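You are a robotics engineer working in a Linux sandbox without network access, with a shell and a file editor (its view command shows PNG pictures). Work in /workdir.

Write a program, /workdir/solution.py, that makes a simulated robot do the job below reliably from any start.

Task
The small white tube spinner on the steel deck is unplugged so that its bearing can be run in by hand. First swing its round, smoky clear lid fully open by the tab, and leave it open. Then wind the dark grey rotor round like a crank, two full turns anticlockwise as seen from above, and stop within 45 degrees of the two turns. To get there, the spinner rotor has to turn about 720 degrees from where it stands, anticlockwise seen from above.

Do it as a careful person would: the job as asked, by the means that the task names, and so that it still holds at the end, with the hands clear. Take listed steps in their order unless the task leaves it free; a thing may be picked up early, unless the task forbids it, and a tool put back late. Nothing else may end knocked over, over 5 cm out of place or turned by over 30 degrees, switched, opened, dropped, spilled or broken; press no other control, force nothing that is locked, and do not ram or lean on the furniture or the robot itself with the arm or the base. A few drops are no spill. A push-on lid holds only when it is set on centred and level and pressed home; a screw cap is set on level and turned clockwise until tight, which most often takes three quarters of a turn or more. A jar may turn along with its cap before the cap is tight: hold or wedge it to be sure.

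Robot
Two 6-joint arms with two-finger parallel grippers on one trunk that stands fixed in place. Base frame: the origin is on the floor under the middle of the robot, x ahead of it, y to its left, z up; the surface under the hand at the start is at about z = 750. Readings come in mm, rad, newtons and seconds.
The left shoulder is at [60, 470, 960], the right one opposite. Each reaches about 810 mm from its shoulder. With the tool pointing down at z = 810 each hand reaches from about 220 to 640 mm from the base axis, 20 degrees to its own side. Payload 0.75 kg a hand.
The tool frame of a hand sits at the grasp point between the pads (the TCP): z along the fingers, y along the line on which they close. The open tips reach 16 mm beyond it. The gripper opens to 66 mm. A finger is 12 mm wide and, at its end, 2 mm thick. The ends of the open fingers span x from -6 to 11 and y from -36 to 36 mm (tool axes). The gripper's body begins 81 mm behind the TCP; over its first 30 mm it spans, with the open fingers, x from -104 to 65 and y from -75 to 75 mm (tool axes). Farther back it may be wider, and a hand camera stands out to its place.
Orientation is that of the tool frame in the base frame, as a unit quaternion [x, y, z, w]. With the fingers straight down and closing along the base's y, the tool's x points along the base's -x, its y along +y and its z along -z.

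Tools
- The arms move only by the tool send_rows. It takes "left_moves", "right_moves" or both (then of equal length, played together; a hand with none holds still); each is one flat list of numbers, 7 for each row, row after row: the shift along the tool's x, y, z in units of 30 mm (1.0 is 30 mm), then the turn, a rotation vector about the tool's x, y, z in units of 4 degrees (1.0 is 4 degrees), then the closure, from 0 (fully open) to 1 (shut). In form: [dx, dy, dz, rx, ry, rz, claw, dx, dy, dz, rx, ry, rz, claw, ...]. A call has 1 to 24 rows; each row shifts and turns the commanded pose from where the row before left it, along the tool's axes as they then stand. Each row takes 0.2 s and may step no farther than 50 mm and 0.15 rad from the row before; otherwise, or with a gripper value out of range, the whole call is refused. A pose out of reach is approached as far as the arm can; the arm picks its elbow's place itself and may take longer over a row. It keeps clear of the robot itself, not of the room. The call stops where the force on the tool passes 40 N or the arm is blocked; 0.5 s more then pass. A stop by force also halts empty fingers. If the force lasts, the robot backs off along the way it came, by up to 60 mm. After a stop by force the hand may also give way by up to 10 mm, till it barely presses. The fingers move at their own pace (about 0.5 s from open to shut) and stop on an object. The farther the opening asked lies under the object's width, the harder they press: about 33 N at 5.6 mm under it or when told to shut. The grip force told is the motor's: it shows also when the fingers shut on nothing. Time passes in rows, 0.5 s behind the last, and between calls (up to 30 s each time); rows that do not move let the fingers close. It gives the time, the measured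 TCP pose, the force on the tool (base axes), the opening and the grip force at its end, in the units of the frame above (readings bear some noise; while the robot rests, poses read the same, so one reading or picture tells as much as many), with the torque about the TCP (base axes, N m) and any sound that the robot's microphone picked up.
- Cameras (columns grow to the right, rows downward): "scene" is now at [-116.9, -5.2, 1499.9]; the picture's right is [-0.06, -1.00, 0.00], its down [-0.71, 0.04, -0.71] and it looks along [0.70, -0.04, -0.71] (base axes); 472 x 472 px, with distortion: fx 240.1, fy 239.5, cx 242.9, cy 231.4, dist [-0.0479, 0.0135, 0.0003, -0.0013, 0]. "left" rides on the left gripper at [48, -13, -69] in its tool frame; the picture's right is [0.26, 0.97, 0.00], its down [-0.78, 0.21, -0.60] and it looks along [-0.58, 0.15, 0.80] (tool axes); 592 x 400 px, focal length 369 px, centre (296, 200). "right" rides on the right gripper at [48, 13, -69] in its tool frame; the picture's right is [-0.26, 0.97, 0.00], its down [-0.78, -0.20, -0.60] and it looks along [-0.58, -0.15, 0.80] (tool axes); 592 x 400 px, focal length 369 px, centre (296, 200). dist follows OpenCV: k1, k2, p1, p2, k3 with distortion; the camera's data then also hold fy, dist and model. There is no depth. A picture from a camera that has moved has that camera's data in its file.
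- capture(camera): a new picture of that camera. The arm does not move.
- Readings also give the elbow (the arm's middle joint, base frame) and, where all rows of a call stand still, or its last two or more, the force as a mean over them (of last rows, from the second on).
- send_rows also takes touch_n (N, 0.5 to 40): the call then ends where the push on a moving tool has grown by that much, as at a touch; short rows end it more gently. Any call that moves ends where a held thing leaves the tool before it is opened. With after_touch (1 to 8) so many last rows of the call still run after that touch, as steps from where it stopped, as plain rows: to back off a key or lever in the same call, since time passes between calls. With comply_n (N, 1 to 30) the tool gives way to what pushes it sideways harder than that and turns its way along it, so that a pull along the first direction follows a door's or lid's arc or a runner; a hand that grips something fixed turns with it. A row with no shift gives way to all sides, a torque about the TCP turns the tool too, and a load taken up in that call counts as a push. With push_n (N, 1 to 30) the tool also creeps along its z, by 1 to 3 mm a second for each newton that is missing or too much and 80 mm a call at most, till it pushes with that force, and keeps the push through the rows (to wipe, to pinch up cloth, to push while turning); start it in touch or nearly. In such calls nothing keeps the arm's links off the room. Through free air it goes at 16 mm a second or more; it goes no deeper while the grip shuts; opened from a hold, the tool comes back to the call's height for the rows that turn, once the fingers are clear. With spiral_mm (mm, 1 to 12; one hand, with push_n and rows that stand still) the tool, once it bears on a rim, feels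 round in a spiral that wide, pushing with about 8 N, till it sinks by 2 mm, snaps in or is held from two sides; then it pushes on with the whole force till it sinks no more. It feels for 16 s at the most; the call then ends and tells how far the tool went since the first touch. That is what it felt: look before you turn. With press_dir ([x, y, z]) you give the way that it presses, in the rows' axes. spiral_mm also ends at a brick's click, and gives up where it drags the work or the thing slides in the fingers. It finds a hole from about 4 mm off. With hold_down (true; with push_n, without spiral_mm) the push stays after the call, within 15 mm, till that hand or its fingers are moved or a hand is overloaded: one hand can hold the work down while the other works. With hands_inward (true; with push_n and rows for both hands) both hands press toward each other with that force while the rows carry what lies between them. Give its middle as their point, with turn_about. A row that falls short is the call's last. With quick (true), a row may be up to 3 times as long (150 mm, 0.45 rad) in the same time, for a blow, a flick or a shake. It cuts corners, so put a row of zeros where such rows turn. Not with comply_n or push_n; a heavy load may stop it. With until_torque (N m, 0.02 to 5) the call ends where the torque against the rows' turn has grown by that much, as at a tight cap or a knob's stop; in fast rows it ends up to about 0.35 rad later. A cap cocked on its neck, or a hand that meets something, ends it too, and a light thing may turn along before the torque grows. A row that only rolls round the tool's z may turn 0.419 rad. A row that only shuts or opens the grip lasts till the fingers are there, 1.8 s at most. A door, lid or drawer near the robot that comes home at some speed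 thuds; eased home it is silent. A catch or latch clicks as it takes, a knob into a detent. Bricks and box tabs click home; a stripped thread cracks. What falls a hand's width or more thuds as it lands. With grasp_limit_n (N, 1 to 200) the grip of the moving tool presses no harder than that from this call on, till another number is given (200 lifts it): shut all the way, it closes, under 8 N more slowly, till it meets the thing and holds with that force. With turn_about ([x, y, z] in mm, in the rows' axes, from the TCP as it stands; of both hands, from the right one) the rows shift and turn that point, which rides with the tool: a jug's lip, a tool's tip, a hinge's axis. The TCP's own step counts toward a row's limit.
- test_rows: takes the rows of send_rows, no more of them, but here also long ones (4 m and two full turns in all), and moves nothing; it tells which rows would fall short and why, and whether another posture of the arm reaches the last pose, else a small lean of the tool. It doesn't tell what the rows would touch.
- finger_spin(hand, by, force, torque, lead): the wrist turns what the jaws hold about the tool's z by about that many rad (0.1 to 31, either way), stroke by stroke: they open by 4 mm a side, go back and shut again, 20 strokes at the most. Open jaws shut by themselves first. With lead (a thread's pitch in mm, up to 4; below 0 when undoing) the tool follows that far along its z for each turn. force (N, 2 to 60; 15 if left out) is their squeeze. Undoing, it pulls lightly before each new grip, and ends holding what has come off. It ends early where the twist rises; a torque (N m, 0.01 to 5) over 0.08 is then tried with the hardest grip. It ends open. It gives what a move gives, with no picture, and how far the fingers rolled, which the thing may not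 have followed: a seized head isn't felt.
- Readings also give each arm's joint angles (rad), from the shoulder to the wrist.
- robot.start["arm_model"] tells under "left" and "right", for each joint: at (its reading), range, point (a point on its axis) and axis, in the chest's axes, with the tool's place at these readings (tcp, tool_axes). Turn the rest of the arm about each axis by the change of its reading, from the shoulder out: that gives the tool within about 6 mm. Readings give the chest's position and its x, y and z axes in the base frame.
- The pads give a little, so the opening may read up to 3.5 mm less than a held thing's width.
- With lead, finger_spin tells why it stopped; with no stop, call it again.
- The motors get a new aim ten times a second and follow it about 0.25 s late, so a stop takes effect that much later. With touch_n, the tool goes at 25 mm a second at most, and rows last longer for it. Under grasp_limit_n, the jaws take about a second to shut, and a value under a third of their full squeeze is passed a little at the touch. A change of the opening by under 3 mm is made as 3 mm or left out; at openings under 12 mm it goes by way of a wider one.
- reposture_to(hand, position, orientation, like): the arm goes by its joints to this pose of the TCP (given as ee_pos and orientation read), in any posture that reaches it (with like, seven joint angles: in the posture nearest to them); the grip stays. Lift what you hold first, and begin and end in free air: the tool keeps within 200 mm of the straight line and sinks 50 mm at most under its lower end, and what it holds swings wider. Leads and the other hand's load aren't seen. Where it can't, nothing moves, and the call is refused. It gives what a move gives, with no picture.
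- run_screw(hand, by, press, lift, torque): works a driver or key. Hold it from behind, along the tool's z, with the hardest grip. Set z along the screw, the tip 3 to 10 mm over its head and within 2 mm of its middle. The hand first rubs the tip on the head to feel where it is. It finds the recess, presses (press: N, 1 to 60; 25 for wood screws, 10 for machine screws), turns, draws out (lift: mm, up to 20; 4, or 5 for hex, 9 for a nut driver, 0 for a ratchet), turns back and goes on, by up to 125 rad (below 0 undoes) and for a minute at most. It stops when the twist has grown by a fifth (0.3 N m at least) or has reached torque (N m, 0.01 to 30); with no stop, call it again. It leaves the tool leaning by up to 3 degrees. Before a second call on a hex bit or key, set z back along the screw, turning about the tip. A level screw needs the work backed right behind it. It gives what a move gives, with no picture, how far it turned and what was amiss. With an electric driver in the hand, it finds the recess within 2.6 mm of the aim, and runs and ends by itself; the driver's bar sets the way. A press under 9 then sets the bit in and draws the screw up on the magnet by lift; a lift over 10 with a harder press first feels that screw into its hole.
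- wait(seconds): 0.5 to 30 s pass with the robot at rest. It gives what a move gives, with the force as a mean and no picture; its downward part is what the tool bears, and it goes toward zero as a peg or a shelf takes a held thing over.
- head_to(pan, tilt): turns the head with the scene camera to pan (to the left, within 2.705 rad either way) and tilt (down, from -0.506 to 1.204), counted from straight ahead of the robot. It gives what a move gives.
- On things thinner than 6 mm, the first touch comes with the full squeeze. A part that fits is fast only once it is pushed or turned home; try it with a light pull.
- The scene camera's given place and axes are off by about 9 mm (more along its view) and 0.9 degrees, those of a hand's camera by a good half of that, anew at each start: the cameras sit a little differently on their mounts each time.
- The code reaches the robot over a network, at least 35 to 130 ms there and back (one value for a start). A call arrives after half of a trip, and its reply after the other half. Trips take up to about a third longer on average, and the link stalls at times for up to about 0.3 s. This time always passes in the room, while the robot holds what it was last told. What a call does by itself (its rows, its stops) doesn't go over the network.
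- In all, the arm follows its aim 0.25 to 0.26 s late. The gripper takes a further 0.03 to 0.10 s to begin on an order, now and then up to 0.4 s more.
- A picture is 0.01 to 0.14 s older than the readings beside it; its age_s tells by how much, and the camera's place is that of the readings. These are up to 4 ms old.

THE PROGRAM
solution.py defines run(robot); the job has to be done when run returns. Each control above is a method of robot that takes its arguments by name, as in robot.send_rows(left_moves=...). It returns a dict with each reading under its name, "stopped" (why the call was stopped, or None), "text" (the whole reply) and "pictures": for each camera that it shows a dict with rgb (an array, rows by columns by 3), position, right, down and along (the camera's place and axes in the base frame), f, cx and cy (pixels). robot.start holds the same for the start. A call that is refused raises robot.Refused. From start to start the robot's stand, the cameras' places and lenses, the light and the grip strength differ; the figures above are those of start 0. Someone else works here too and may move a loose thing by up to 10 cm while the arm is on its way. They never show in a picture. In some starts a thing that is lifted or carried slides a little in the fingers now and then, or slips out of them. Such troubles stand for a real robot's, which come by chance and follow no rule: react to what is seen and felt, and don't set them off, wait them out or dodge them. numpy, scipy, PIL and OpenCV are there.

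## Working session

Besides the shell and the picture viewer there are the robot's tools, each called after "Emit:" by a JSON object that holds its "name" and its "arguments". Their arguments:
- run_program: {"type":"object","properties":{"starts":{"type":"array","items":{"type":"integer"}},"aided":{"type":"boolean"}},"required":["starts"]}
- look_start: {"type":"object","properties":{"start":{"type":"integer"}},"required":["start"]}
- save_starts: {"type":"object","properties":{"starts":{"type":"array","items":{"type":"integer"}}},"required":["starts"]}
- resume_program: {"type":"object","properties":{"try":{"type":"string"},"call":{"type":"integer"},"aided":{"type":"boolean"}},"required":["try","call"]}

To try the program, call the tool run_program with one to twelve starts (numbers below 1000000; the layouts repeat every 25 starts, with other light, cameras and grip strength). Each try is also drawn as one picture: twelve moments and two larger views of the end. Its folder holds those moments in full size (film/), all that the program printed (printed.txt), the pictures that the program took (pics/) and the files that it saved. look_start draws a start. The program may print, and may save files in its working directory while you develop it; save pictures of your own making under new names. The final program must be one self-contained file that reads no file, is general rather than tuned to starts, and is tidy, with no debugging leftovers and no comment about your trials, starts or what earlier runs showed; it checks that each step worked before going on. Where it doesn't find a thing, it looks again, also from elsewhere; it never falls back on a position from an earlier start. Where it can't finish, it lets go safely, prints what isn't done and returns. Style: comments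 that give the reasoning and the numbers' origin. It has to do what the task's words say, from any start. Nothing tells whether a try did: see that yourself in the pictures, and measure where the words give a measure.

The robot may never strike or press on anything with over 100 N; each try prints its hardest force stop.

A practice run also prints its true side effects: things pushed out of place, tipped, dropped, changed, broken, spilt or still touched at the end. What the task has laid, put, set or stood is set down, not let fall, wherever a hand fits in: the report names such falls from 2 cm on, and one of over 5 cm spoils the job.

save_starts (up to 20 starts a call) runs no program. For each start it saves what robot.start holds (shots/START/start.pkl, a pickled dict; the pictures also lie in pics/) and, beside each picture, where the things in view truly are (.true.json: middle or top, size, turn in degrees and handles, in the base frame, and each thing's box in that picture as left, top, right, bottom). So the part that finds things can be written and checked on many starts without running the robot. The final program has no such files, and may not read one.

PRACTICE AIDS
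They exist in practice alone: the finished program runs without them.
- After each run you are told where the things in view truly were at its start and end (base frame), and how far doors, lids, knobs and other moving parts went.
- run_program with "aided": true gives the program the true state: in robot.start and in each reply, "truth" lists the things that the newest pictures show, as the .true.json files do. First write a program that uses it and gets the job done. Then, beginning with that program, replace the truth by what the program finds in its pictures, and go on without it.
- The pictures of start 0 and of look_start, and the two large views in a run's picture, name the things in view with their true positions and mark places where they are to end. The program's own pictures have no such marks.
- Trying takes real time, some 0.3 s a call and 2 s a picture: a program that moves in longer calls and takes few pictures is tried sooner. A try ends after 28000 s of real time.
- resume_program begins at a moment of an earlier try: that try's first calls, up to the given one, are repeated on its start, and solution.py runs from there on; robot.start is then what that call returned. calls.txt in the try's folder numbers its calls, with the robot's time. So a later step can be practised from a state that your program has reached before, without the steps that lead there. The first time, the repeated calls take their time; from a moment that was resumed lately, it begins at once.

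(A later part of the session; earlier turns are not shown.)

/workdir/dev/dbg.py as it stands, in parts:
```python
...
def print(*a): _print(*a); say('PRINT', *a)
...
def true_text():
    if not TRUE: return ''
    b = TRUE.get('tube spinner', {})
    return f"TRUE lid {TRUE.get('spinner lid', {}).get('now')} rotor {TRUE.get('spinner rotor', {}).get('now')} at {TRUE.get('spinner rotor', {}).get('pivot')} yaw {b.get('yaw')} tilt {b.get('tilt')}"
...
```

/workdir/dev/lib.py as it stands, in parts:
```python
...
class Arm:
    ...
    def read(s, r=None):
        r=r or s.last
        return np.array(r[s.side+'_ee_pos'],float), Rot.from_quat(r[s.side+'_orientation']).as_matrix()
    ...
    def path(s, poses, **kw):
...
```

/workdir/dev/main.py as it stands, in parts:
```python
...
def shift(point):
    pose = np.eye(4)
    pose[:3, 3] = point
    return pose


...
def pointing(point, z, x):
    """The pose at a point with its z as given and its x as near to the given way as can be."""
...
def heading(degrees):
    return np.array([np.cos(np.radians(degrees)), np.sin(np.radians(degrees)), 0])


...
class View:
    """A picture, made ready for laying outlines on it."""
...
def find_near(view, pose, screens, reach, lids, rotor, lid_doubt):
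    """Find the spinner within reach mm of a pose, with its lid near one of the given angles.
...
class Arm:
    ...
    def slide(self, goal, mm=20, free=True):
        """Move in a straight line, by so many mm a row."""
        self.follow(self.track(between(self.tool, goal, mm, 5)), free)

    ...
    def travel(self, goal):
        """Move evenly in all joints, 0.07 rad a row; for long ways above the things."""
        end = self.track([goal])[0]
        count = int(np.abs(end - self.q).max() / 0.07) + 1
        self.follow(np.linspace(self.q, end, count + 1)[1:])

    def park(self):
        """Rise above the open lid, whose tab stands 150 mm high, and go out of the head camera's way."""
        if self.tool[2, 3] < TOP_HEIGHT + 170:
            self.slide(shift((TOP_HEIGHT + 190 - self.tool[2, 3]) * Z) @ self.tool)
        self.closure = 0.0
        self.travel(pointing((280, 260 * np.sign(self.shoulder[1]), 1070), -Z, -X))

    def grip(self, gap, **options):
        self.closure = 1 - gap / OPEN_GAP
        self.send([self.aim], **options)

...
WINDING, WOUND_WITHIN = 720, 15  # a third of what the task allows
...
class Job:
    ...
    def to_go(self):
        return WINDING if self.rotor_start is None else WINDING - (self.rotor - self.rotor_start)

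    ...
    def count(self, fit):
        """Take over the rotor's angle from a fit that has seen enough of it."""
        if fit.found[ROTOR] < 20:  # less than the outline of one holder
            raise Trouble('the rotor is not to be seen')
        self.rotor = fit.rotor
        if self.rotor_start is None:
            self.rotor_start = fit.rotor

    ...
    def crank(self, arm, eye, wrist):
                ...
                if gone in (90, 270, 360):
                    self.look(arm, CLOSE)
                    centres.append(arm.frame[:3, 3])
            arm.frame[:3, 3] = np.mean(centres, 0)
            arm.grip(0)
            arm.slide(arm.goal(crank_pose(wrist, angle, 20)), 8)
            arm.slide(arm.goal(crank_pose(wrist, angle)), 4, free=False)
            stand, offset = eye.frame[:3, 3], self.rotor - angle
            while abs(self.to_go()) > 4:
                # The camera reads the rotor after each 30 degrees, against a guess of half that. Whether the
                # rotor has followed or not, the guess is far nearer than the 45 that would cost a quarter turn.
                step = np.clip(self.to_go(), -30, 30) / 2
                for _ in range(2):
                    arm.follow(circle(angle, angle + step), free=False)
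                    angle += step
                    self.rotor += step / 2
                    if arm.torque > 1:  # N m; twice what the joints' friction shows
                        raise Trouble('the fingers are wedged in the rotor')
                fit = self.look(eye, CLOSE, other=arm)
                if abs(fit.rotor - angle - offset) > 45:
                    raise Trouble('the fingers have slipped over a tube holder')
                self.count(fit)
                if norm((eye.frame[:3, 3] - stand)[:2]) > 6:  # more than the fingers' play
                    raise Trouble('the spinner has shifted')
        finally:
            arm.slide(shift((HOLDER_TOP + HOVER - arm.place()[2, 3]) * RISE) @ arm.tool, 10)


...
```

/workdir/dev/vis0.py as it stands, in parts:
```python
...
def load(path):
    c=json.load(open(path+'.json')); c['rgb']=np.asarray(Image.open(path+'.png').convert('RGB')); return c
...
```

View /tmp/a.png

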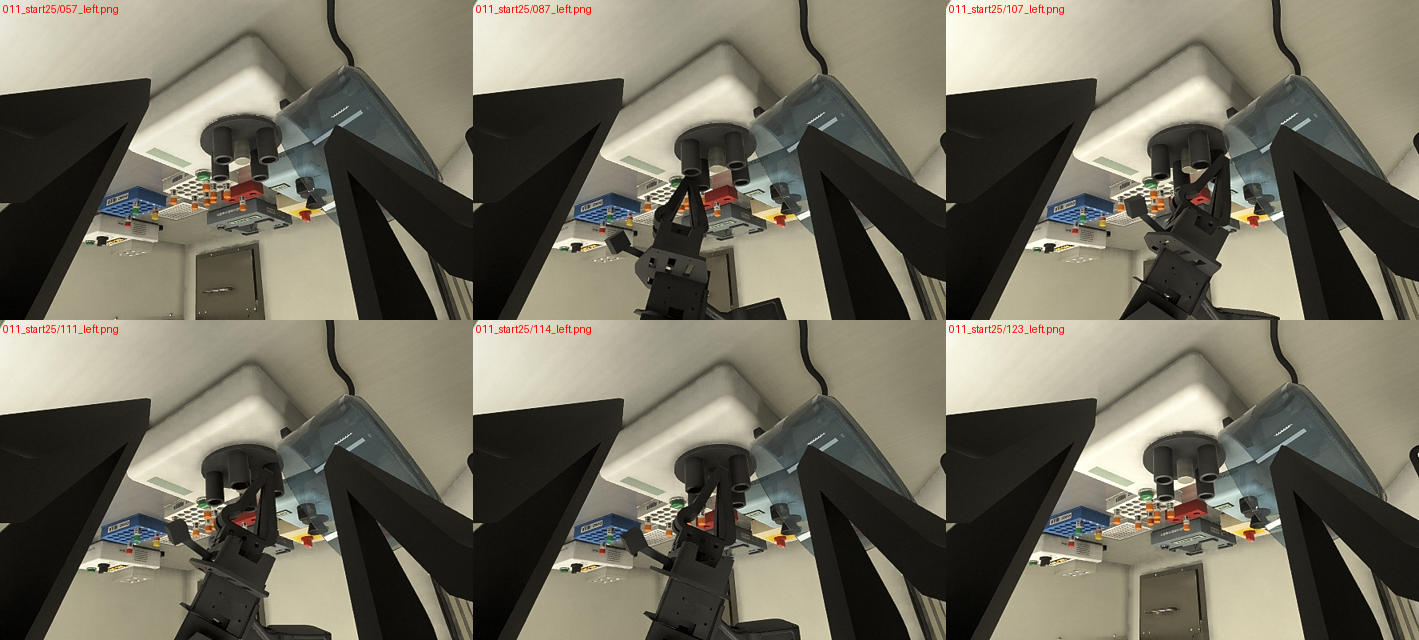

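View /tmp/b.png

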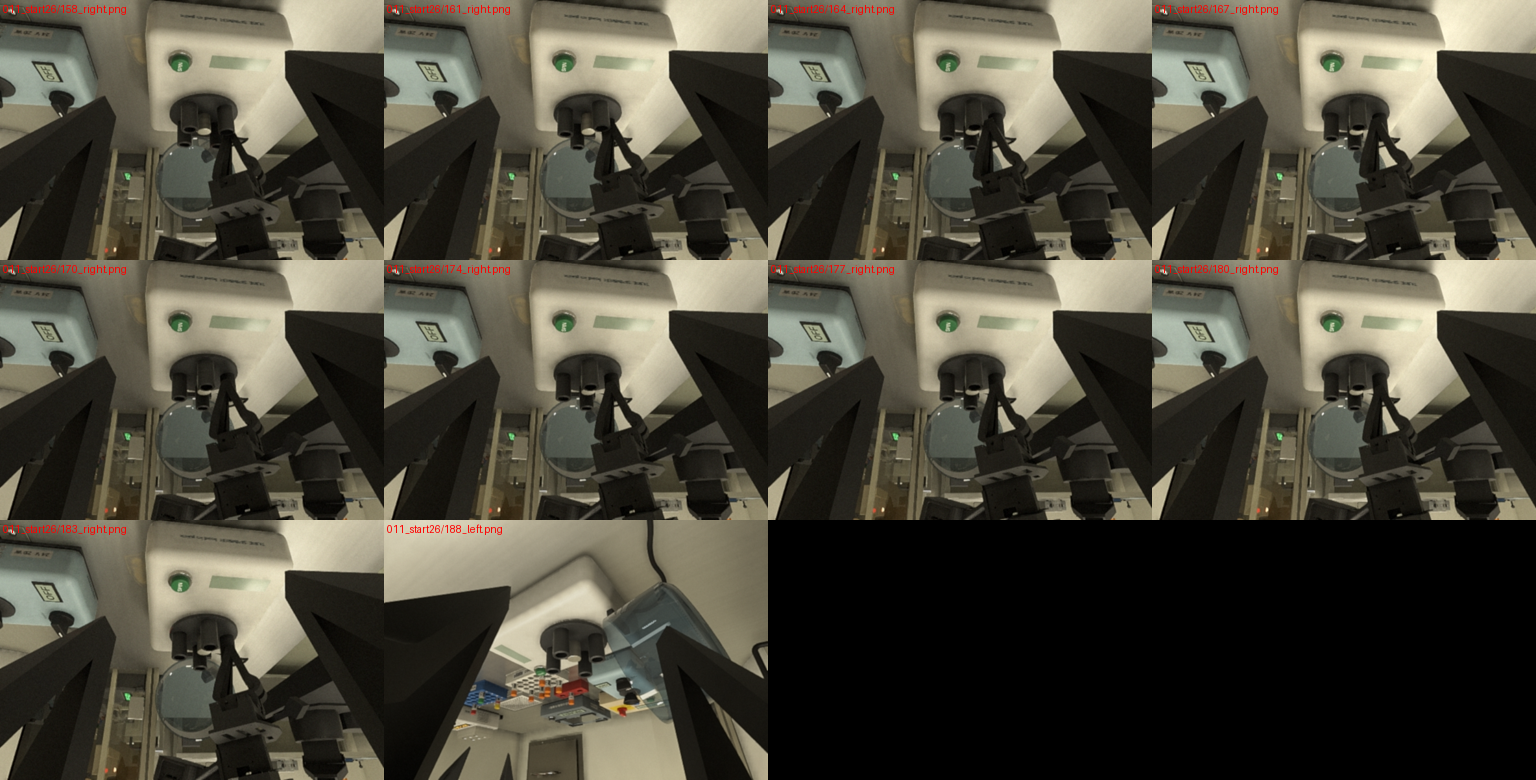

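```bash
cd /workdir; cat dev/dbg.py; d=$(ls -d runs/010_* | head -1); sed -n 1,60p $d/log.txt | cut -c1-220
```

```text
# ================= development wrapper =================
import pickle, traceback, time
from PIL import Image
np.set_printoptions(precision=1, suppress=True, linewidth=220)
CALLS = []; FITS = []; TRUE = {}; LOGF = []
def say(*a): LOGF.append(' '.join(str(x) for x in a))
_print = print
def print(*a): _print(*a); say('PRINT', *a)
class Spy:
    def __init__(s, robot):
        s._r = robot; s.start = robot.start; s.Refused = robot.Refused; s.note(robot.start)
    def note(s, r):
        for x in r.get('truth') or []: TRUE[x['name']] = x
    def __getattr__(s, name):
        def call(**kw):
            r = getattr(s._r, name)(**kw); s.note(r)
            CALLS.append((name, kw, {k: v for k, v in r.items() if k != 'pictures' or name == 'capture'}))
            return r
        return call
def true_text():
    if not TRUE: return ''
    b = TRUE.get('tube spinner', {})
    return f"TRUE lid {TRUE.get('spinner lid', {}).get('now')} rotor {TRUE.get('spinner rotor', {}).get('now')} at {TRUE.get('spinner rotor', {}).get('pivot')} yaw {b.get('yaw')} tilt {b.get('tilt')}"
_init = View.__init__
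def init(self, picture):
    _init(self, picture); self.rgb = picture['rgb']
View.__init__ = init
def show(view, fit, screens):
    edges = view.edges(spinner_parts(fit.lid, fit.rotor), fit.pose, screens)
    if fit.support > 0 and view.size[0] < 900:
        found = view.nearest_edges(edges, 1)[2]
        im = ((view.rgb / 255.) ** .75 * 255).astype('uint8').copy()
        for u, k in zip(edges.pixels, found): cv2.circle(im, tuple(int(round(x)) for x in u), 1, (0, 255, 0) if k else (255, 0, 0), -1)
        cv2.putText(im, f'{len(CALLS)} s{fit.support:.2f} lid{fit.lid:.1f} rot{fit.rotor:.0f}', (4, 36), 0, .55, (255, 255, 0), 2)
        Image.fromarray(im).save(f'fit_{len(CALLS):03d}.jpg', quality=88)
    FITS.append((len(CALLS), fit._asdict(), screens, True))
    say(f'#{len(CALLS)} fit s={fit.support:.2f}', fit.found, np.bincount(edges.group, minlength=3), f'lid {fit.lid:.1f} rotor {fit.rotor:.1f}', true_text())
NEAR_LOG = []
_find_near = find_near
def find_near(view, *a):
    fit = _find_near(view, *a); NEAR_LOG.append((len(CALLS), a, fit._asdict())); show(view, fit, a[1]); return fit
_find_on_deck = find_on_deck
def find_on_deck(view, *a):
    fit = _find_on_deck(view, *a); show(view, fit, []); return fit
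_look = Job.look
def look(self, arm, *a, **k):
    before = arm.frame.copy(); out = _look(self, arm, *a, **k)
    C = np.array(TRUE['spinner rotor']['pivot']) if 'spinner rotor' in TRUE else np.zeros(3)
    say(f'   look {arm.side} frame-true', arm.frame[:3, 3] - C, 'moved', arm.frame[:3, 3] - before[:3, 3], 'yaw %.1f' % np.degrees(rotvec(arm.frame)[2]),
        'skew(base)', arm.tool[:3, :3] @ np.degrees(rotvec(arm.skew)), 'tcp', (inv(arm.frame) @ arm.tool)[:3, 3], 'q', np.round(arm.q, 2).tolist())
    return out
Job.look = look
_follow = Arm.follow
def follow(self, path, *a, **k):
    _follow(self, path, *a, **k); r = CALLS[-1][2]
    say(f'#{len(CALLS)} t={r["t"]:.0f} {self.side[0]} err', self.tool[:3, 3] - self.forward(path[-1])[0][:3, 3], 'dq', (1000 * (self.q - path[-1])).round().astype(int), 'way', self.way * 1,
        'lead', (1000 * self.lead[self.way * 1, range(6)]).round().astype(int), 'F', r[self.side + '_wrist_force'], 'T %.2f' % self.torque, 'gap', self.gap, r[self.side + '_grasp_force'])
Arm.follow = follow
_run = run
def run(robot):
    try:
        _run(Spy(robot))
    except Exception:
        print(traceback.format_exc())
    finally:
        open('log.txt', 'w').write('\n'.join(LOGF) + '\n')
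        pickle.dump((robot.start, CALLS, FITS), open('log.pkl', 'wb')); pickle.dump(NEAR_LOG, open('near.pkl', 'wb'))
#1 t=2 l err [-0.4  1.   2.2] dq [ -3 -10   2   3  -3  -1] way [0 0 1 1 0 0] lead [ -2 -22   9   2  -7  -4] F [9.5, -9.4, 7.8] T 0.38 gap 66.1 0.1
#2 t=5 r err [-1.8 -1.   1.8] dq [ -3 -17  11   6 -10  -7] way [0 0 1 1 0 0] lead [ -3 -18   6   1  -5  -2] F [8.9, 11.6, 7.3] T 0.43 gap 66.1 0.0
#4 fit s=0.89 [38 53  0] [41 61  0] lid 1.1 rotor 0.0 TRUE lid -0.0 rotor 0.0 at [450.0, 50.0, 812.0] yaw -90.0 tilt 0
#6 t=18 l err [-1.4 -0.8 -0.6] dq [ 4  5 -3 -3  6  1] way [1 1 0 0 0 0] lead [ 2  7 -8 -5 -9 -4] F [-3.4, 13.3, 2.4] T 0.33 gap 66.1 0.1
#7 fit s=0.88 [ 66 145   0] [ 67 173   0] lid 0.2 rotor 0.0 TRUE lid -0.0 rotor 0.0 at [450.0, 50.0, 812.0] yaw -90.0 tilt 0
   look left frame-true [-1.4  8.6 -9.4] moved [-21.9  12.4 -11.8] yaw 2.0 skew(base) [ 0.1 -1.7  0. ] tcp [-121.2  -60.2  156.2] q [1.35, 0.45, 1.69, -1.44, 0.95, -2.18]
#8 t=29 l err [1.4 0.4 1.9] dq [-3 -2 -3 -2  4 -5] way [0 1 0 0 1 0] lead [-1  8 -7 -5  3 -3] F [-4.9, 19.5, 8.2] T 0.37 gap 66.1 0.0
#9 fit s=0.71 [128 115   0] [133 208   0] lid -0.1 rotor 0.0 TRUE lid -0.0 rotor 0.0 at [450.0, 50.0, 812.0] yaw -90.0 tilt 0
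   look left frame-true [  2.8  11.8 -10.8] moved [ 4.2  3.2 -1.4] yaw 1.5 skew(base) [ 0.6 -1.9  0. ] tcp [-60.8 -83.5  63.7] q [1.31, 1.1, 1.1, -1.62, 1.46, -2.51]
#11 t=32 l err [ 1.5 -1.6 -0.4] dq [ -2   5 -10  -3  -5   3] way [0 1 0 0 0 1] lead [ 0  5 -3 -4 -8  5] F [-3.2, 4.0, 3.9] T 0.41 gap 30.0 0.0
#12 t=33 l err [ 0.6  1.7 -4. ] dq [-2  5  4 -3  0  3] way [1 0 1 1 1 0] lead [  3 -25   8   3   3  -4] F [7.4, -16.5, -9.0] T 0.41 gap 30.0 0.0
#13 t=34 l err [ 0.5  2.2 -4.4] dq [-2  5  6  0  2  0] way [1 0 0 1 1 0] lead [  4 -28  -5   3   3  -4] F [4.0, -8.4, -7.5] T 0.40 gap 30.0 0.1
#14 t=34 l err [ 0.6  1.3 -2.5] dq [-2  5  1 -2  2  0] way [1 0 0 1 1 0] lead [  5 -30  -6   4   2  -4] F [-0.5, 5.5, -4.5] T 0.42 gap 30.0 0.1
#16 t=39 l err [ 0.6 -1.9 -3.5] dq [ -1  10  -4  -6  -6 -13] way [0 0 1 0 0 1] lead [  0 -30   8  -4  -8   5] F [6.2, -20.8, -10.4] T 0.42 gap 6.5 19.8
#17 t=41 l err [ 0.7  0.1 -0.4] dq [ -1   0   6 -10  -3   4] way [0 0 1 0 0 1] lead [  0 -30   8  -4  -8   5] F [8.3, -19.1, -8.1] T 0.44 gap 6.8 19.9
#18 t=42 l err [0.9 0.8 0.4] dq [ -2   0   4 -10   1   7] way [0 0 1 0 0 1] lead [  0 -30   8  -4  -8   5] F [8.1, -16.3, -6.7] T 0.54 gap 6.8 20.1
#19 t=44 l err [1.3 0.  1. ] dq [-1 -1 -2 -1 -3 -5] way [0 0 1 0 0 1] lead [  0 -30   8  -4  -8   5] F [7.4, -14.1, -6.7] T 0.66 gap 6.8 19.7
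#20 t=46 l err [2.  1.4 1.7] dq [-4 -5 -2  6 -4 -5] way [0 0 1 0 0 1] lead [  0 -30   8  -4  -8   5] F [8.9, -13.6, -8.4] T 0.62 gap 6.8 20.4
#21 t=48 l err [1.8 3.3 2.7] dq [ -7 -13   2   8 -10  -5] way [0 0 1 0 1 1] lead [  0 -30   8  -4   2   5] F [12.6, -12.0, -9.5] T 0.40 gap 6.8 21.0
#22 t=49 l err [1.4 4.1 3. ] dq [-6 -9 -1 13  0 -5] way [0 1 1 0 1 1] lead [ 0  5  8 -4  2  5] F [7.2, -4.4, 6.1] T 0.46 gap 6.8 20.5
#24 t=53 l err [0.8 1.4 4.2] dq [ -4 -16   4  -2   0   1] way [1 0 1 1 1 1] lead [  7 -21   6   4   2   5] F [5.3, -10.2, -10.2] T 0.41 gap 30.0 0.0
#26 fit s=0.82 [ 66 134  56] [ 73 175  65] lid 100.4 rotor 0.1 TRUE lid 100.2 rotor 0.1 at [450.0, 50.0, 812.0] yaw -90.0 tilt 0
   look left frame-true [ 9.4 19.4 -6. ] moved [6.6 7.7 4.8] yaw 3.5 skew(base) [-0.2 -1.6  0. ] tcp [-113.7  154.1  147.2] q [1.27, 0.25, 2.44, -1.81, 1.37, -0.24]
#27 t=56 l err [-0.6  0.5  2. ] dq [ 1 -8  5 -2  1  1] way [0 1 0 0 0 0] lead [ 0 10 -8 -3 -8 -4] F [-6.7, 9.8, 4.5] T 0.39 gap 66.1 0.0
#28 fit s=0.70 [ 28 109  19] [ 37 165  22] lid 100.6 rotor 0.3 TRUE lid 100.2 rotor 0.1 at [450.0, 50.0, 812.0] yaw -90.0 tilt 0
   look left frame-true [12.4 15.7 -6.8] moved [ 3.  -3.7 -0.8] yaw 3.9 skew(base) [ 0.3 -2.8  0. ] tcp [-61.  154.8 142.7] q [1.1, 0.3, 2.32, -1.89, 1.27, -0.32]
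#30 t=62 l err [-1.5 -1.   1.9] dq [ 5 -9  1 10 -6 -8] way [0 1 0 0 0 0] lead [-3 16 -8 -6 -6 -2] F [-8.3, 8.4, 5.2] T 0.40 gap 30.4 0.1
#31 t=62 l err [-0.3 -0.6  0.8] dq [ 0 -4  1  1 -4 -3] way [0 1 0 0 1 1] lead [-2 18 -9 -6  3  6] F [-6.0, 6.6, 6.6] T 0.44 gap 30.4 0.0
#33 t=66 l err [ 1.2 -2.7  3.9] dq [  0  -6  -6  -5  -3 -17] way [0 1 1 0 1 1] lead [-2 18  6 -6  3  6] F [4.9, -6.0, 8.5] T 0.43 gap 6.5 14.4
#35 t=70 l err [-0.8 -0.   3.5] dq [  5 -12  -1   8   0 -15] way [1 0 1 1 1 0] lead [  5 -14   6   2   3   2] F [5.1, -10.2, -10.1] T 0.41 gap 29.6 0.0
#37 fit s=0.78 [ 63 128  56] [ 74 180  63] lid 105.2 rotor 0.4 TRUE lid 105.0 rotor 0.1 at [450.0, 50.0, 812.0] yaw -90.0 tilt 0
   look left frame-true [ 8.8 18.7 -6.2] moved [-3.6  3.   0.6] yaw 3.3 skew(base) [-0.1 -1.6  0. ] tcp [-111.7  161.8  143.4] q [1.26, 0.22, 2.42, -1.74, 1.33, -0.2]
#38 t=73 l err [-1.  -1.5 -0.8] dq [ 6  2 -2  5  1 -6] way [1 0 0 1 0 0] lead [  2 -15  -8   1  -6   3] F [-0.3, 0.8, -11.1] T 0.37 gap 65.7 0.1
#40 t=79 l err [ 0.2  1.3 -0.3] dq [-1  0  0 -3  4  1] way [0 0 0 1 1 1] lead [ -2 -15  -7   2   2   5] F [1.5, -1.9, -7.6] T 0.23 gap 65.7 0.1
#41 t=80 r err [-0.7 -1.4  1. ] dq [ -1 -10   5  -1  -3   0] way [1 1 0 0 1 1] lead [  4  16 -11  -6   5   6] F [-8.3, -10.5, -10.4] T 0.41 gap 66.1 0.1
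#43 fit s=0.93 [67 49 74] [68 58 79] lid 107.6 rotor 1.4 TRUE lid 105.0 rotor 0.1 at [450.0, 50.0, 812.0] yaw -90.0 tilt 0
#44 t=86 l err [ 0.2  0.7 -1. ] dq [ 0  0  2 -5  0 13] way [1 1 1 0 0 0] lead [ 2 18  6 -5 -7  0] F [1.0, 0.1, 7.3] T 0.36 gap 65.7 0.2
#45 fit s=0.78 [92 82 94] [113 127 102] lid 104.6 rotor 0.2 TRUE lid 105.0 rotor 0.1 at [450.0, 50.0, 812.0] yaw -90.0 tilt 0
   look left frame-true [ 1.8  5.2 -2.4] moved [-20.8   7.7  -5.4] yaw 1.9 skew(base) [ 2.5 -1.6  0. ] tcp [-142.6  119.4  145.7] q [0.96, -0.08, 2.09, -0.22, 0.72, 0.22]
#47 t=96 r err [-0.5  0.2 -3.3] dq [ 1  5  4  3 -3  1] way [0 1 0 1 0 0] lead [ -3  13 -12   1  -5  -2] F [-19.4, -8.4, -1.3] T 0.45 gap 66.1 0.1
#48 fit s=0.84 [125  67  94] [134  96 112] lid 102.7 rotor 0.1 TRUE lid 105.0 rotor 0.1 at [450.0, 50.0, 812.0] yaw -90.0 tilt 0
   look right frame-true [ 0.3  0.1 -6.1] moved [-22.3   2.7  -9.1] yaw 0.1 skew(base) [ 3.8 -0.1 -0. ] tcp [  48.7 -204.3  140.7] q [0.48, 0.57, 1.18, 0.44, 1.26, -1.59]
#49 t=102 l err [ 0.7 -1.1 -4.2] dq [ -1  13 -10  -1   5   1] way [1 1 0 1 1 1] lead [ 2 10 -4  2  1  5] F [-12.3, 22.9, -8.8] T 0.32 gap 65.7 0.1
#50 fit s=0.91 [109  96  95] [110 123  95] lid 104.4 rotor -0.2 TRUE lid 105.0 rotor 0.1 at [450.0, 50.0, 812.0] yaw -90.0 tilt 0
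   look left frame-true [-4.4 -0.4 -3.3] moved [-6.2 -5.6 -1. ] yaw 0.6 skew(base) [ 2.3 -1.3 -0. ] tcp [-89.1 -14.7 195.4] q [1.04, 0.61, 0.86, -0.18, 1.64, 1.61]
#51 t=104 l err [ 0.1 -0.   2.6] dq [ 0 -1 -7  6  6  1] way [0 1 1 1 0 0] lead [-2 11  9  0 -8  0] F [1.0, -4.5, 5.7] T 0.34 gap 65.7 0.2
#52 t=106 l err [ 1.   1.2 -4.7] dq [-3 11 -4 -1  6  4] way [0 1 1 0 0 1] lead [ 0  4 10 -5 -9  4] F [1.8, -3.3, 5.0] T 0.43 gap 65.7 0.1
#53 t=109 l err [-1.7  0.2 -7.8] dq [ 2  7 10  3 -9  0] way [1 1 1 0 0 1] lead [ 2  0  6 -5 -7  4] F [-1.4, 3.2, 0.4] T 0.19 gap 65.7 0.0
#54 fit s=0.95 [135  47 155] [135  60 162] lid 105.0 rotor -0.2 TRUE lid 105.0 rotor 0.1 at [450.0, 50.0, 812.0] yaw -90.0 tilt 0
   look left frame-true [-3.   1.1 -3.2] moved [1.4 1.6 0.1] yaw 1.3 skew(base) [ 2.4 -1.4 -0. ] tcp [ -4.4 -25.2 100.2] q [0.97, 0.74, 1.0, -0.36, 1.21, 1.63]
#55 t=112 l err [-2.2  1.  -1.1] dq [ 1 -2  6  4  4 -1] way [0 1 1 0 1 0] lead [-1  2  4 -6  0  0] F [-8.9, 13.6, -2.1] T 0.39 gap 65.7 0.1
#56 t=115 l err [-0.3 -0.5  3.9] dq [ 1 -6 -2  4  3 -4] way [0 1 0 1 1 0] lead [-1  5 -3 -1 -1  1] F [-13.5, 20.7, -2.9] T 0.37 gap 65.7 0.1
#57 t=117 l err [-0.  -0.1  2.1] dq [ 1  0 -6 -1  8  2] way [0 1 0 1 1 0] lead [-2  5  0  0 -3  1] F [-14.9, 19.8, -1.6] T 0.43 gap 65.7 0.0
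#58 t=120 l err [-0.6  1.6 -5.1] dq [ 0  5  8 -5 -1  5] way [0 0 0 1 1 1] lead [ -2 -18  -4   1  -2   3] F [0.7, 0.4, -4.9] T 0.19 gap 65.7 0.0
#59 fit s=0.91 [ 99 137 120] [100 170 121] lid 104.9 rotor -0.0 TRUE lid 105.0 rotor 0.1 at [450.0, 50.0, 812.0] yaw -90.0 tilt 0
   look left frame-true [-3.5  0.9 -3.8] moved [-0.5 -0.3 -0.6] yaw 1.1 skew(base) [ 2.6 -1.4 -0. ] tcp [-50.8  27.1 103.9] q [0.97, 0.74, 0.96, -0.27, 1.6, 1.52]
#60 t=122 l err [ 0.3  0.  -8.3] dq [-1 16 -3  0 -1  6] way [0 0 0 1 0 1] lead [ -2 -28  -2   1  -7   1] F [9.0, -14.1, -3.2] T 0.38 gap 65.7 0.2
#61 t=125 l err [ 0.4  1.8 -2.6] dq [-1  6 -2 -5  9 -1] way [0 0 1 0 0 1] lead [ -1 -31   4  -5  -9   2] F [6.6, -10.0, -2.6] T 0.42 gap 65.7 0.0
#62 fit s=0.93 [184  30 139] [189  45 146] lid 105.4 rotor -0.2 TRUE lid 105.0 rotor 0.1 at [450.0, 50.0, 812.0] yaw -90.0 tilt 0
   look left frame-true [-3.5  0.  -1.5] moved [ 0.  -0.8  2.3] yaw 1.3 skew(base) [ 2.4 -1.3 -0. ] tcp [-50.1 -21.3 103.8] q [0.96, 0.73, 0.96, -0.13, 1.4, 1.53]
```

```bash
cd /workdir; cat > dev/t_scatter.py <<'E'
import re,glob,numpy as np
np.set_printoptions(precision=1,suppress=True,linewidth=220)
for d in sorted(glob.glob('runs/009_*')+glob.glob('runs/010_*')):
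    L=[l for l in open(d+'/log.txt') if l.startswith('   look')]
    out={}
    for l in L:
        side=l.split()[1]
        v=[np.array(x.split(),float) for x in re.findall(r'\[([^\],]*)\]',l)[:4]]
        tcp=v[3]
        if np.linalg.norm(tcp)>215 and not (abs(tcp[1])<70): out.setdefault(side,[]).append(v[0])
    s=max(out,key=lambda k:len(out[k])); a=np.array(out[s])
    dd=np.linalg.norm((a-np.median(a,0))[:,:2],axis=1)
    print(d,s,len(a),'scatter max',dd.max().round(1),dd)
E
python3 dev/t_scatter.py
```

```text
runs/009_start11 right 27 scatter max 0.9 [0.3 0.4 0.9 0.2 0.1 0.3 0.4 0.2 0.4 0.4 0.2 0.4 0.5 0.6 0.8 0.4 0.  0.1 0.4 0.2 0.2 0.2 0.1 0.2 0.3 0.2 0.3]
runs/009_start12 right 27 scatter max 0.7 [0.3 0.7 0.3 0.1 0.2 0.4 0.7 0.3 0.4 0.5 0.  0.5 0.6 0.6 0.4 0.1 0.5 0.2 0.5 0.1 0.4 0.2 0.1 0.1 0.3 0.2 0.3]
runs/009_start3 left 29 scatter max 11.4 [11.4  8.9  0.6  0.4  0.2  0.1  0.4  0.2  0.1  0.2  0.4  0.1  0.2  0.1  0.2  0.   0.1  0.1  0.1  0.3  0.5  0.4  0.7  1.1  0.6  0.7  0.5  0.4  0.5]
runs/009_start4 right 28 scatter max 0.9 [0.8 0.2 0.9 0.6 0.3 0.7 0.3 0.1 0.2 0.2 0.2 0.  0.5 0.4 0.8 0.2 0.7 0.5 0.7 0.4 0.8 0.1 0.4 0.5 0.4 0.7 0.5 0.7]
runs/009_start5 right 27 scatter max 0.6 [0.4 0.5 0.3 0.4 0.4 0.2 0.2 0.1 0.1 0.1 0.4 0.4 0.4 0.6 0.4 0.3 0.2 0.2 0.4 0.1 0.2 0.1 0.2 0.4 0.4 0.4 0.2]
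runs/009_start7 right 27 scatter max 0.7 [0.2 0.6 0.5 0.4 0.4 0.4 0.6 0.2 0.  0.1 0.1 0.3 0.4 0.7 0.3 0.3 0.3 0.3 0.4 0.2 0.2 0.4 0.4 0.5 0.3 0.4 0.2]
runs/010_start13 right 27 scatter max 0.6 [0.6 0.3 0.5 0.  0.3 0.1 0.3 0.3 0.2 0.2 0.4 0.3 0.2 0.1 0.4 0.2 0.4 0.3 0.2 0.2 0.2 0.  0.4 0.3 0.1 0.1 0.3]
runs/010_start14 right 27 scatter max 0.5 [0.4 0.5 0.2 0.1 0.4 0.3 0.1 0.1 0.2 0.1 0.2 0.2 0.2 0.4 0.4 0.2 0.2 0.3 0.3 0.2 0.1 0.1 0.5 0.1 0.2 0.2 0.2]
runs/010_start3 left 30 scatter max 8.9 [8.9 4.3 8.2 3.8 0.4 0.5 0.1 4.3 0.7 0.9 0.9 0.1 0.4 0.2 0.4 0.7 0.4 0.7 4.7 0.8 4.4 0.8 0.9 0.2 0.2 0.2 0.3 5.  0.4 1. ]
runs/010_start4 right 28 scatter max 0.9 [0.2 0.  0.8 0.1 0.4 0.8 0.2 0.3 0.4 0.  0.1 0.4 0.1 0.  0.5 0.1 0.5 0.4 0.5 0.3 0.5 0.2 0.2 0.3 0.2 0.1 0.9 0.5]
runs/010_start6 left 41 scatter max 23.7 [19.9 23.7  2.6 20.1 19.  22.2  3.4  0.6  0.3  0.7  0.6  0.5  0.3  0.7  0.6  0.1  0.4  0.3  1.2  0.7  0.3  0.2  0.7  0.3  0.8  1.1  0.4  0.7  0.4  0.8  0.6  0.3  0.4  0.4  0.2  0.3  0.6  0.4  0.4  0.3  0.7]
runs/010_start9 right 28 scatter max 0.5 [0.3 0.2 0.5 0.5 0.2 0.5 0.3 0.2 0.4 0.3 0.1 0.2 0.1 0.2 0.5 0.5 0.4 0.3 0.5 0.2 0.1 0.3 0.4 0.2 0.1 0.4 0.3 0.1]
```

```bash
cd /workdir; python3 - <<'E'
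p='dev/main.py'; s=open(p).read()
a="            while abs(self.to_go()) > 4:\n"
b="            while abs(self.to_go()) > WOUND_WITHIN / 2:  # the other half is kept for a nudge on the way out\n"
assert s.count(a)==1; s=s.replace(a,b)
a="> 6:  # more than the fingers' play\n"
b="> 10:  # twice the scatter of fits from this far\n"
assert s.count(a)==1; s=s.replace(a,b)
open(p,'w').write(s)
E
cat > dev/t_false.py <<'E'
import sys,pickle,numpy as np
sys.path.insert(0,'/workdir/dev')
from main import *
rng=np.random.default_rng(int(sys.argv[1]))
for run in sys.argv[2:]:
    st,C,F=pickle.load(open(f'/workdir/runs/{run}/log.pkl','rb'))
    N=pickle.load(open(f'/workdir/runs/{run}/near.pkl','rb'))
    for n,a,fit in N[:12]+N[14:15]:
        r=C[n-1][2]; pic=list(r['pictures'].values())[0]
        view=View(pic); pose,screens,reach,lids,rotor,ld=a
        res=[]
        for k in range(6):
            d=rng.uniform(30,100); off=d*heading(rng.uniform(0,360))
            f=find_near(view,fit['pose']@shift(off),screens,reach,lids,rotor,ld)
            err=norm((inv(fit['pose'])@f.pose)[:3,3])
            res.append(f'{d:.0f}:{f.support:.2f}/{err:.0f}'+('!!' if f.support>=0.5 and err>6 else ''))
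        print(run,n,'reach',reach,'true %.2f'%fit['support'],' '.join(res),flush=True)
E
(python3 dev/t_false.py 0 010_start13 010_start4 010_start3 > /tmp/f0.txt 2>&1 &) ; python3 dev/t_false.py 1 010_start14 010_start9 010_start6 > /tmp/f1.txt 2>&1; sleep 10; cat /tmp/f0.txt /tmp/f1.txt
```

```text
010_start13 7 reach 56 true 0.88 75:0.88/0 33:0.88/0 87:0.31/33 72:0.88/0 68:0.88/0 87:0.88/0
010_start13 9 reach 16 true 0.71 90:0.28/91 81:0.23/113 90:0.17/65 51:0.26/48 32:0.40/25 77:0.27/66
010_start13 26 reach 32 true 0.82 73:0.44/7 100:0.29/85 78:0.31/77 78:0.37/16 39:0.82/0 67:0.20/51
010_start13 28 reach 16 true 0.70 64:0.19/78 95:0.17/117 70:0.16/62 72:0.14/42 57:0.16/60 46:0.18/45
010_start13 37 reach 32 true 0.78 36:0.78/0 85:0.15/110 91:0.34/76 54:0.52/5 62:0.36/112 46:0.78/0
010_start13 45 reach 56 true 0.78 58:0.78/0 36:0.78/6!! 51:0.78/0 44:0.78/6!! 56:0.78/7!! 74:0.78/0
010_start13 48 reach 56 true 0.84 61:0.84/0 65:0.84/0 73:0.22/60 96:0.19/62 83:0.27/80 67:0.84/0
010_start13 50 reach 32 true 0.91 59:0.91/0 80:0.15/124 38:0.91/0 95:0.13/137 31:0.91/0 99:0.11/141
010_start13 54 reach 16 true 0.95 40:0.20/55 92:0.15/96 64:0.15/84 86:0.12/114 49:0.19/35 61:0.28/50
010_start13 59 reach 16 true 0.91 33:0.71/0 73:0.10/80 80:0.10/88 83:0.20/70 95:0.17/97 89:0.17/97
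010_start13 62 reach 16 true 0.93 54:0.27/48 98:0.03/92 48:0.21/73 92:0.13/98 39:0.26/49 71:0.08/69
010_start13 68 reach 16 true 0.91 87:0.13/76 50:0.18/71 87:0.07/73 97:0.23/108 69:0.20/62 89:0.16/133
010_start13 77 reach 16 true 0.93 58:0.26/43 33:0.93/0 59:0.23/45 31:0.93/0 36:0.93/0 49:0.27/59
010_start4 7 reach 56 true 0.88 96:0.39/123 91:0.88/0 57:0.88/0 64:0.88/0 84:0.24/54 49:0.88/0
010_start4 9 reach 32 true 0.73 92:0.16/59 54:0.28/68 52:0.73/0 92:0.30/77 77:0.25/105 95:0.30/78
010_start4 11 reach 16 true 0.69 90:0.17/106 40:0.70/1 80:0.28/96 58:0.23/68 69:0.24/73 44:0.34/11
010_start4 25 reach 32 true 0.81 67:0.33/85 99:0.20/92 30:0.81/0 98:0.23/91 52:0.81/0 77:0.22/45
010_start4 27 reach 16 true 0.76 70:0.29/74 97:0.16/95 65:0.32/89 42:0.32/29 34:0.20/42 36:0.76/0
010_start4 35 reach 32 true 0.74 91:0.36/41 94:0.43/122 94:0.28/102 35:0.74/0 91:0.33/68 65:0.21/41
010_start4 43 reach 56 true 0.75 77:0.76/0 80:0.67/2 66:0.76/0 36:0.75/0 44:0.75/0 64:0.75/0
010_start4 46 reach 56 true 0.83 43:0.82/1 86:0.27/78 87:0.23/23 76:0.83/0 35:0.82/0 57:0.83/0
010_start4 48 reach 32 true 0.90 100:0.19/121 64:0.22/54 91:0.12/77 80:0.12/51 86:0.21/72 86:0.13/121
010_start4 52 reach 16 true 0.90 55:0.40/45 68:0.18/53 58:0.13/64 82:0.13/91 40:0.14/64 87:0.08/81
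010_start4 57 reach 16 true 0.89 89:0.12/113 99:0.29/101 65:0.19/47 94:0.16/83 90:0.14/88 51:0.20/48
010_start4 60 reach 16 true 0.93 70:0.19/82 57:0.20/72 63:0.24/48 60:0.16/49 39:0.25/54 78:0.17/69
010_start4 72 reach 16 true 0.92 93:0.06/100 33:0.92/0 70:0.23/72 67:0.24/74 100:0.23/100 42:0.92/0
010_start3 7 reach 56 true 0.76 83:0.19/26 71:0.76/0 81:0.17/73 43:0.76/0 70:0.76/0 93:0.22/121
010_start3 9 reach 16 true 0.67 79:0.27/66 42:0.21/48 55:0.27/57 96:0.19/57 66:0.28/67 41:0.18/46
010_start3 24 reach 32 true 0.73 85:0.43/58 46:0.73/0 31:0.73/0 80:0.27/85 73:0.34/57 47:0.73/0
010_start3 26 reach 16 true 0.75 58:0.31/65 95:0.12/73 71:0.28/94 40:0.14/36 80:0.18/77 54:0.13/74
010_start3 34 reach 32 true 0.81 88:0.31/62 63:0.26/45 35:0.81/0 71:0.30/63 98:0.21/127 62:0.52/5
010_start3 42 reach 56 true 0.74 46:0.74/0 75:0.30/96 36:0.74/0 66:0.74/0 33:0.74/0 96:0.17/50
010_start3 45 reach 56 true 0.85 90:0.85/1 57:0.85/0 88:0.85/0 89:0.85/1 78:0.85/0 88:0.85/0
010_start3 48 reach 32 true 0.91 82:0.20/77 60:0.24/55 44:0.91/0 37:0.91/0 53:0.91/0 49:0.92/0
010_start3 52 reach 16 true 0.94 42:0.42/48 97:0.45/92 99:0.00/104 99:0.12/114 84:0.12/67 74:0.38/45
010_start3 57 reach 16 true 0.94 67:0.19/62 84:0.12/69 70:0.20/68 77:0.26/76 38:0.94/0 59:0.29/45
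010_start3 60 reach 16 true 0.97 79:0.08/62 81:0.13/68 62:0.20/68 46:0.09/49 79:0.21/69 98:0.09/87
010_start3 66 reach 16 true 0.83 67:0.34/27 64:0.28/67 48:0.24/49 80:0.27/84 77:0.12/84 70:0.19/51
010_start3 75 reach 16 true 0.81 96:0.14/100 42:0.82/0 93:0.29/102 44:0.29/51 85:0.27/83 43:0.27/52
010_start14 7 reach 56 true 0.86 66:0.86/0 40:0.86/0 52:0.86/0 88:0.20/88 68:0.86/0 83:0.86/0
010_start14 9 reach 32 true 0.74 53:0.30/74 51:0.35/24 39:0.74/0 44:0.74/0 83:0.26/72 64:0.30/58
010_start14 11 reach 16 true 0.80 97:0.28/92 68:0.30/64 41:0.24/70 66:0.39/44 74:0.18/55 73:0.18/77
010_start14 26 reach 32 true 0.77 33:0.77/0 62:0.34/85 75:0.29/71 72:0.18/48 89:0.33/61 66:0.42/116
010_start14 28 reach 16 true 0.76 40:0.24/61 78:0.37/93 43:0.24/61 43:0.40/49 90:0.18/87 91:0.31/72
010_start14 37 reach 32 true 0.75 49:0.75/0 75:0.46/111 88:0.19/58 45:0.76/0 86:0.33/126 41:0.76/0
010_start14 45 reach 56 true 0.81 93:0.62/6 71:0.81/0 77:0.80/0 88:0.80/0 76:0.81/0 84:0.36/97
010_start14 48 reach 56 true 0.86 88:0.22/60 88:0.86/0 56:0.86/0 78:0.86/0 58:0.86/0 48:0.86/0
010_start14 50 reach 32 true 0.92 37:0.92/0 57:0.92/0 76:0.25/57 91:0.17/46 87:0.25/57 68:0.19/93
010_start14 54 reach 16 true 0.93 100:0.15/136 48:0.23/65 48:0.19/47 79:0.26/67 56:0.44/48 77:0.24/64
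010_start14 59 reach 16 true 0.95 71:0.16/53 81:0.13/97 61:0.26/44 38:0.94/0 50:0.27/44 52:0.34/47
010_start14 62 reach 16 true 0.97 98:0.12/72 85:0.17/70 72:0.19/67 78:0.13/75 35:0.97/0 45:0.24/33
010_start14 74 reach 16 true 0.94 65:0.22/75 51:0.20/38 67:0.23/88 98:0.25/102 51:0.24/40 39:0.94/0
010_start9 7 reach 56 true 0.88 43:0.88/0 46:0.88/0 57:0.88/0 74:0.88/0 67:0.88/0 58:0.88/0
010_start9 9 reach 32 true 0.71 44:0.71/0 83:0.20/80 75:0.21/78 57:0.45/19 31:0.71/0 98:0.29/82
010_start9 11 reach 16 true 0.75 82:0.23/81 45:0.19/43 31:0.27/58 100:0.22/98 89:0.34/78 86:0.23/76
010_start9 25 reach 32 true 0.79 55:0.39/101 32:0.79/0 56:0.79/0 39:0.79/0 69:0.40/21 85:0.24/89
010_start9 27 reach 16 true 0.75 90:0.40/109 72:0.13/66 85:0.15/69 35:0.75/0 68:0.19/63 67:0.25/62
010_start9 35 reach 32 true 0.72 32:0.71/0 77:0.32/63 41:0.72/0 41:0.72/0 40:0.71/0 49:0.48/10
010_start9 43 reach 56 true 0.78 33:0.78/0 43:0.78/0 62:0.78/0 97:0.78/0 77:0.78/0 96:0.78/0
010_start9 46 reach 56 true 0.86 38:0.86/0 37:0.86/0 48:0.86/0 50:0.86/0 82:0.86/0 72:0.50/6
010_start9 48 reach 32 true 0.91 60:0.32/12 41:0.91/0 31:0.91/0 45:0.24/56 62:0.23/54 52:0.91/0
010_start9 52 reach 16 true 0.94 88:0.10/105 37:0.23/50 83:0.15/70 39:0.39/43 54:0.23/51 59:0.20/47
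010_start9 57 reach 16 true 0.92 95:0.18/76 38:0.21/34 63:0.14/82 74:0.18/85 32:0.16/33 85:0.13/69
010_start9 60 reach 16 true 0.95 77:0.09/66 41:0.11/48 35:0.15/35 75:0.15/65 54:0.14/55 35:0.18/55
010_start9 72 reach 16 true 0.89 49:0.27/37 69:0.18/61 60:0.26/38 98:0.13/127 89:0.11/98 57:0.26/38
010_start6 7 reach 56 true 0.88 73:0.88/0 58:0.88/0 75:0.88/0 35:0.88/0 45:0.88/0 99:0.50/19!!
010_start6 9 reach 32 true 0.75 56:0.67/8!! 75:0.36/32 35:0.75/0 49:0.75/0 86:0.20/104 50:0.39/25
010_start6 11 reach 16 true 0.76 82:0.24/59 86:0.19/78 42:0.31/39 44:0.24/43 65:0.22/53 64:0.22/54
010_start6 27 reach 32 true 0.73 45:0.23/77 49:0.74/0 66:0.21/40 42:0.42/39 56:0.30/78 65:0.35/36
010_start6 29 reach 16 true 0.74 88:0.18/85 88:0.31/106 95:0.34/108 41:0.61/4 61:0.28/61 57:0.20/62
010_start6 39 reach 32 true 0.78 44:0.79/0 68:0.38/22 39:0.80/0 78:0.27/126 55:0.78/2 87:0.42/56
010_start6 47 reach 56 true 0.79 44:0.79/0 57:0.79/0 48:0.79/0 63:0.79/0 57:0.79/0 58:0.79/0
010_start6 50 reach 56 true 0.82 87:0.26/73 49:0.82/0 96:0.24/55 75:0.81/0 80:0.81/0 53:0.82/0
010_start6 60 reach 56 true 0.92 58:0.92/0 98:0.33/68 73:0.92/0 36:0.81/0 99:0.25/47 91:0.92/0
010_start6 62 reach 32 true 0.78 78:0.37/60 59:0.37/88 52:0.78/0 48:0.78/0 67:0.22/50 49:0.78/0
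010_start6 64 reach 16 true 0.74 63:0.24/55 75:0.24/81 91:0.09/114 37:0.72/1 40:0.52/12!! 70:0.13/48
010_start6 72 reach 32 true 0.79 80:0.37/62 60:0.79/1 90:0.16/111 42:0.79/0 41:0.30/89 52:0.80/0
010_start6 86 reach 32 true 0.89 69:0.19/62 30:0.89/0 80:0.22/58 50:0.89/0 48:0.89/0 97:0.12/73
```

```bash
cd /workdir; cat > dev/push.py <<'E'

# ================= test harness: shove the spinner after the first survey =================
PUSHES = {(500, 0): (0, -70), (450, 100): (0, 90), (450, 50): (0, -100)}
_survey = Job.survey
def survey(self):
    _survey(self)
    if getattr(self, 'pushed', False): return
    self.pushed = True
    C = np.array(TRUE['spinner rotor']['pivot']); v = np.r_[PUSHES[tuple(int(round(c)) for c in C[:2])], 0.]
    d = v / norm(v)
    arm = self.right if d[1] > 0.5 else self.left
    edge = {(0, -1): (0, 72), (0, 1): (0, -122), (1, 0): (-72, -25)}[tuple(int(round(c)) for c in d[:2])]
    p = np.r_[C[:2] + edge, 790]
    def pose(q): return pointing(q, d - Z, -Z if False else -d - Z) @ shift(-16 * Z)
    arm.travel(pose(p - 35 * d + 150 * Z)); arm.grip(0)
    arm.slide(pose(p - 35 * d)); arm.slide(pose(p + v), 8, free=False); arm.slide(pose(p + v - 35 * d), free=False)
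    arm.park()
    self.robot.capture(camera='scene'); print('pushed:', true_text())
Job.survey = survey
E
cat dev/main.py dev/dbg.py dev/push.py > solution.py; python3 -m py_compile solution.py && echo ok
```

```text
ok
```

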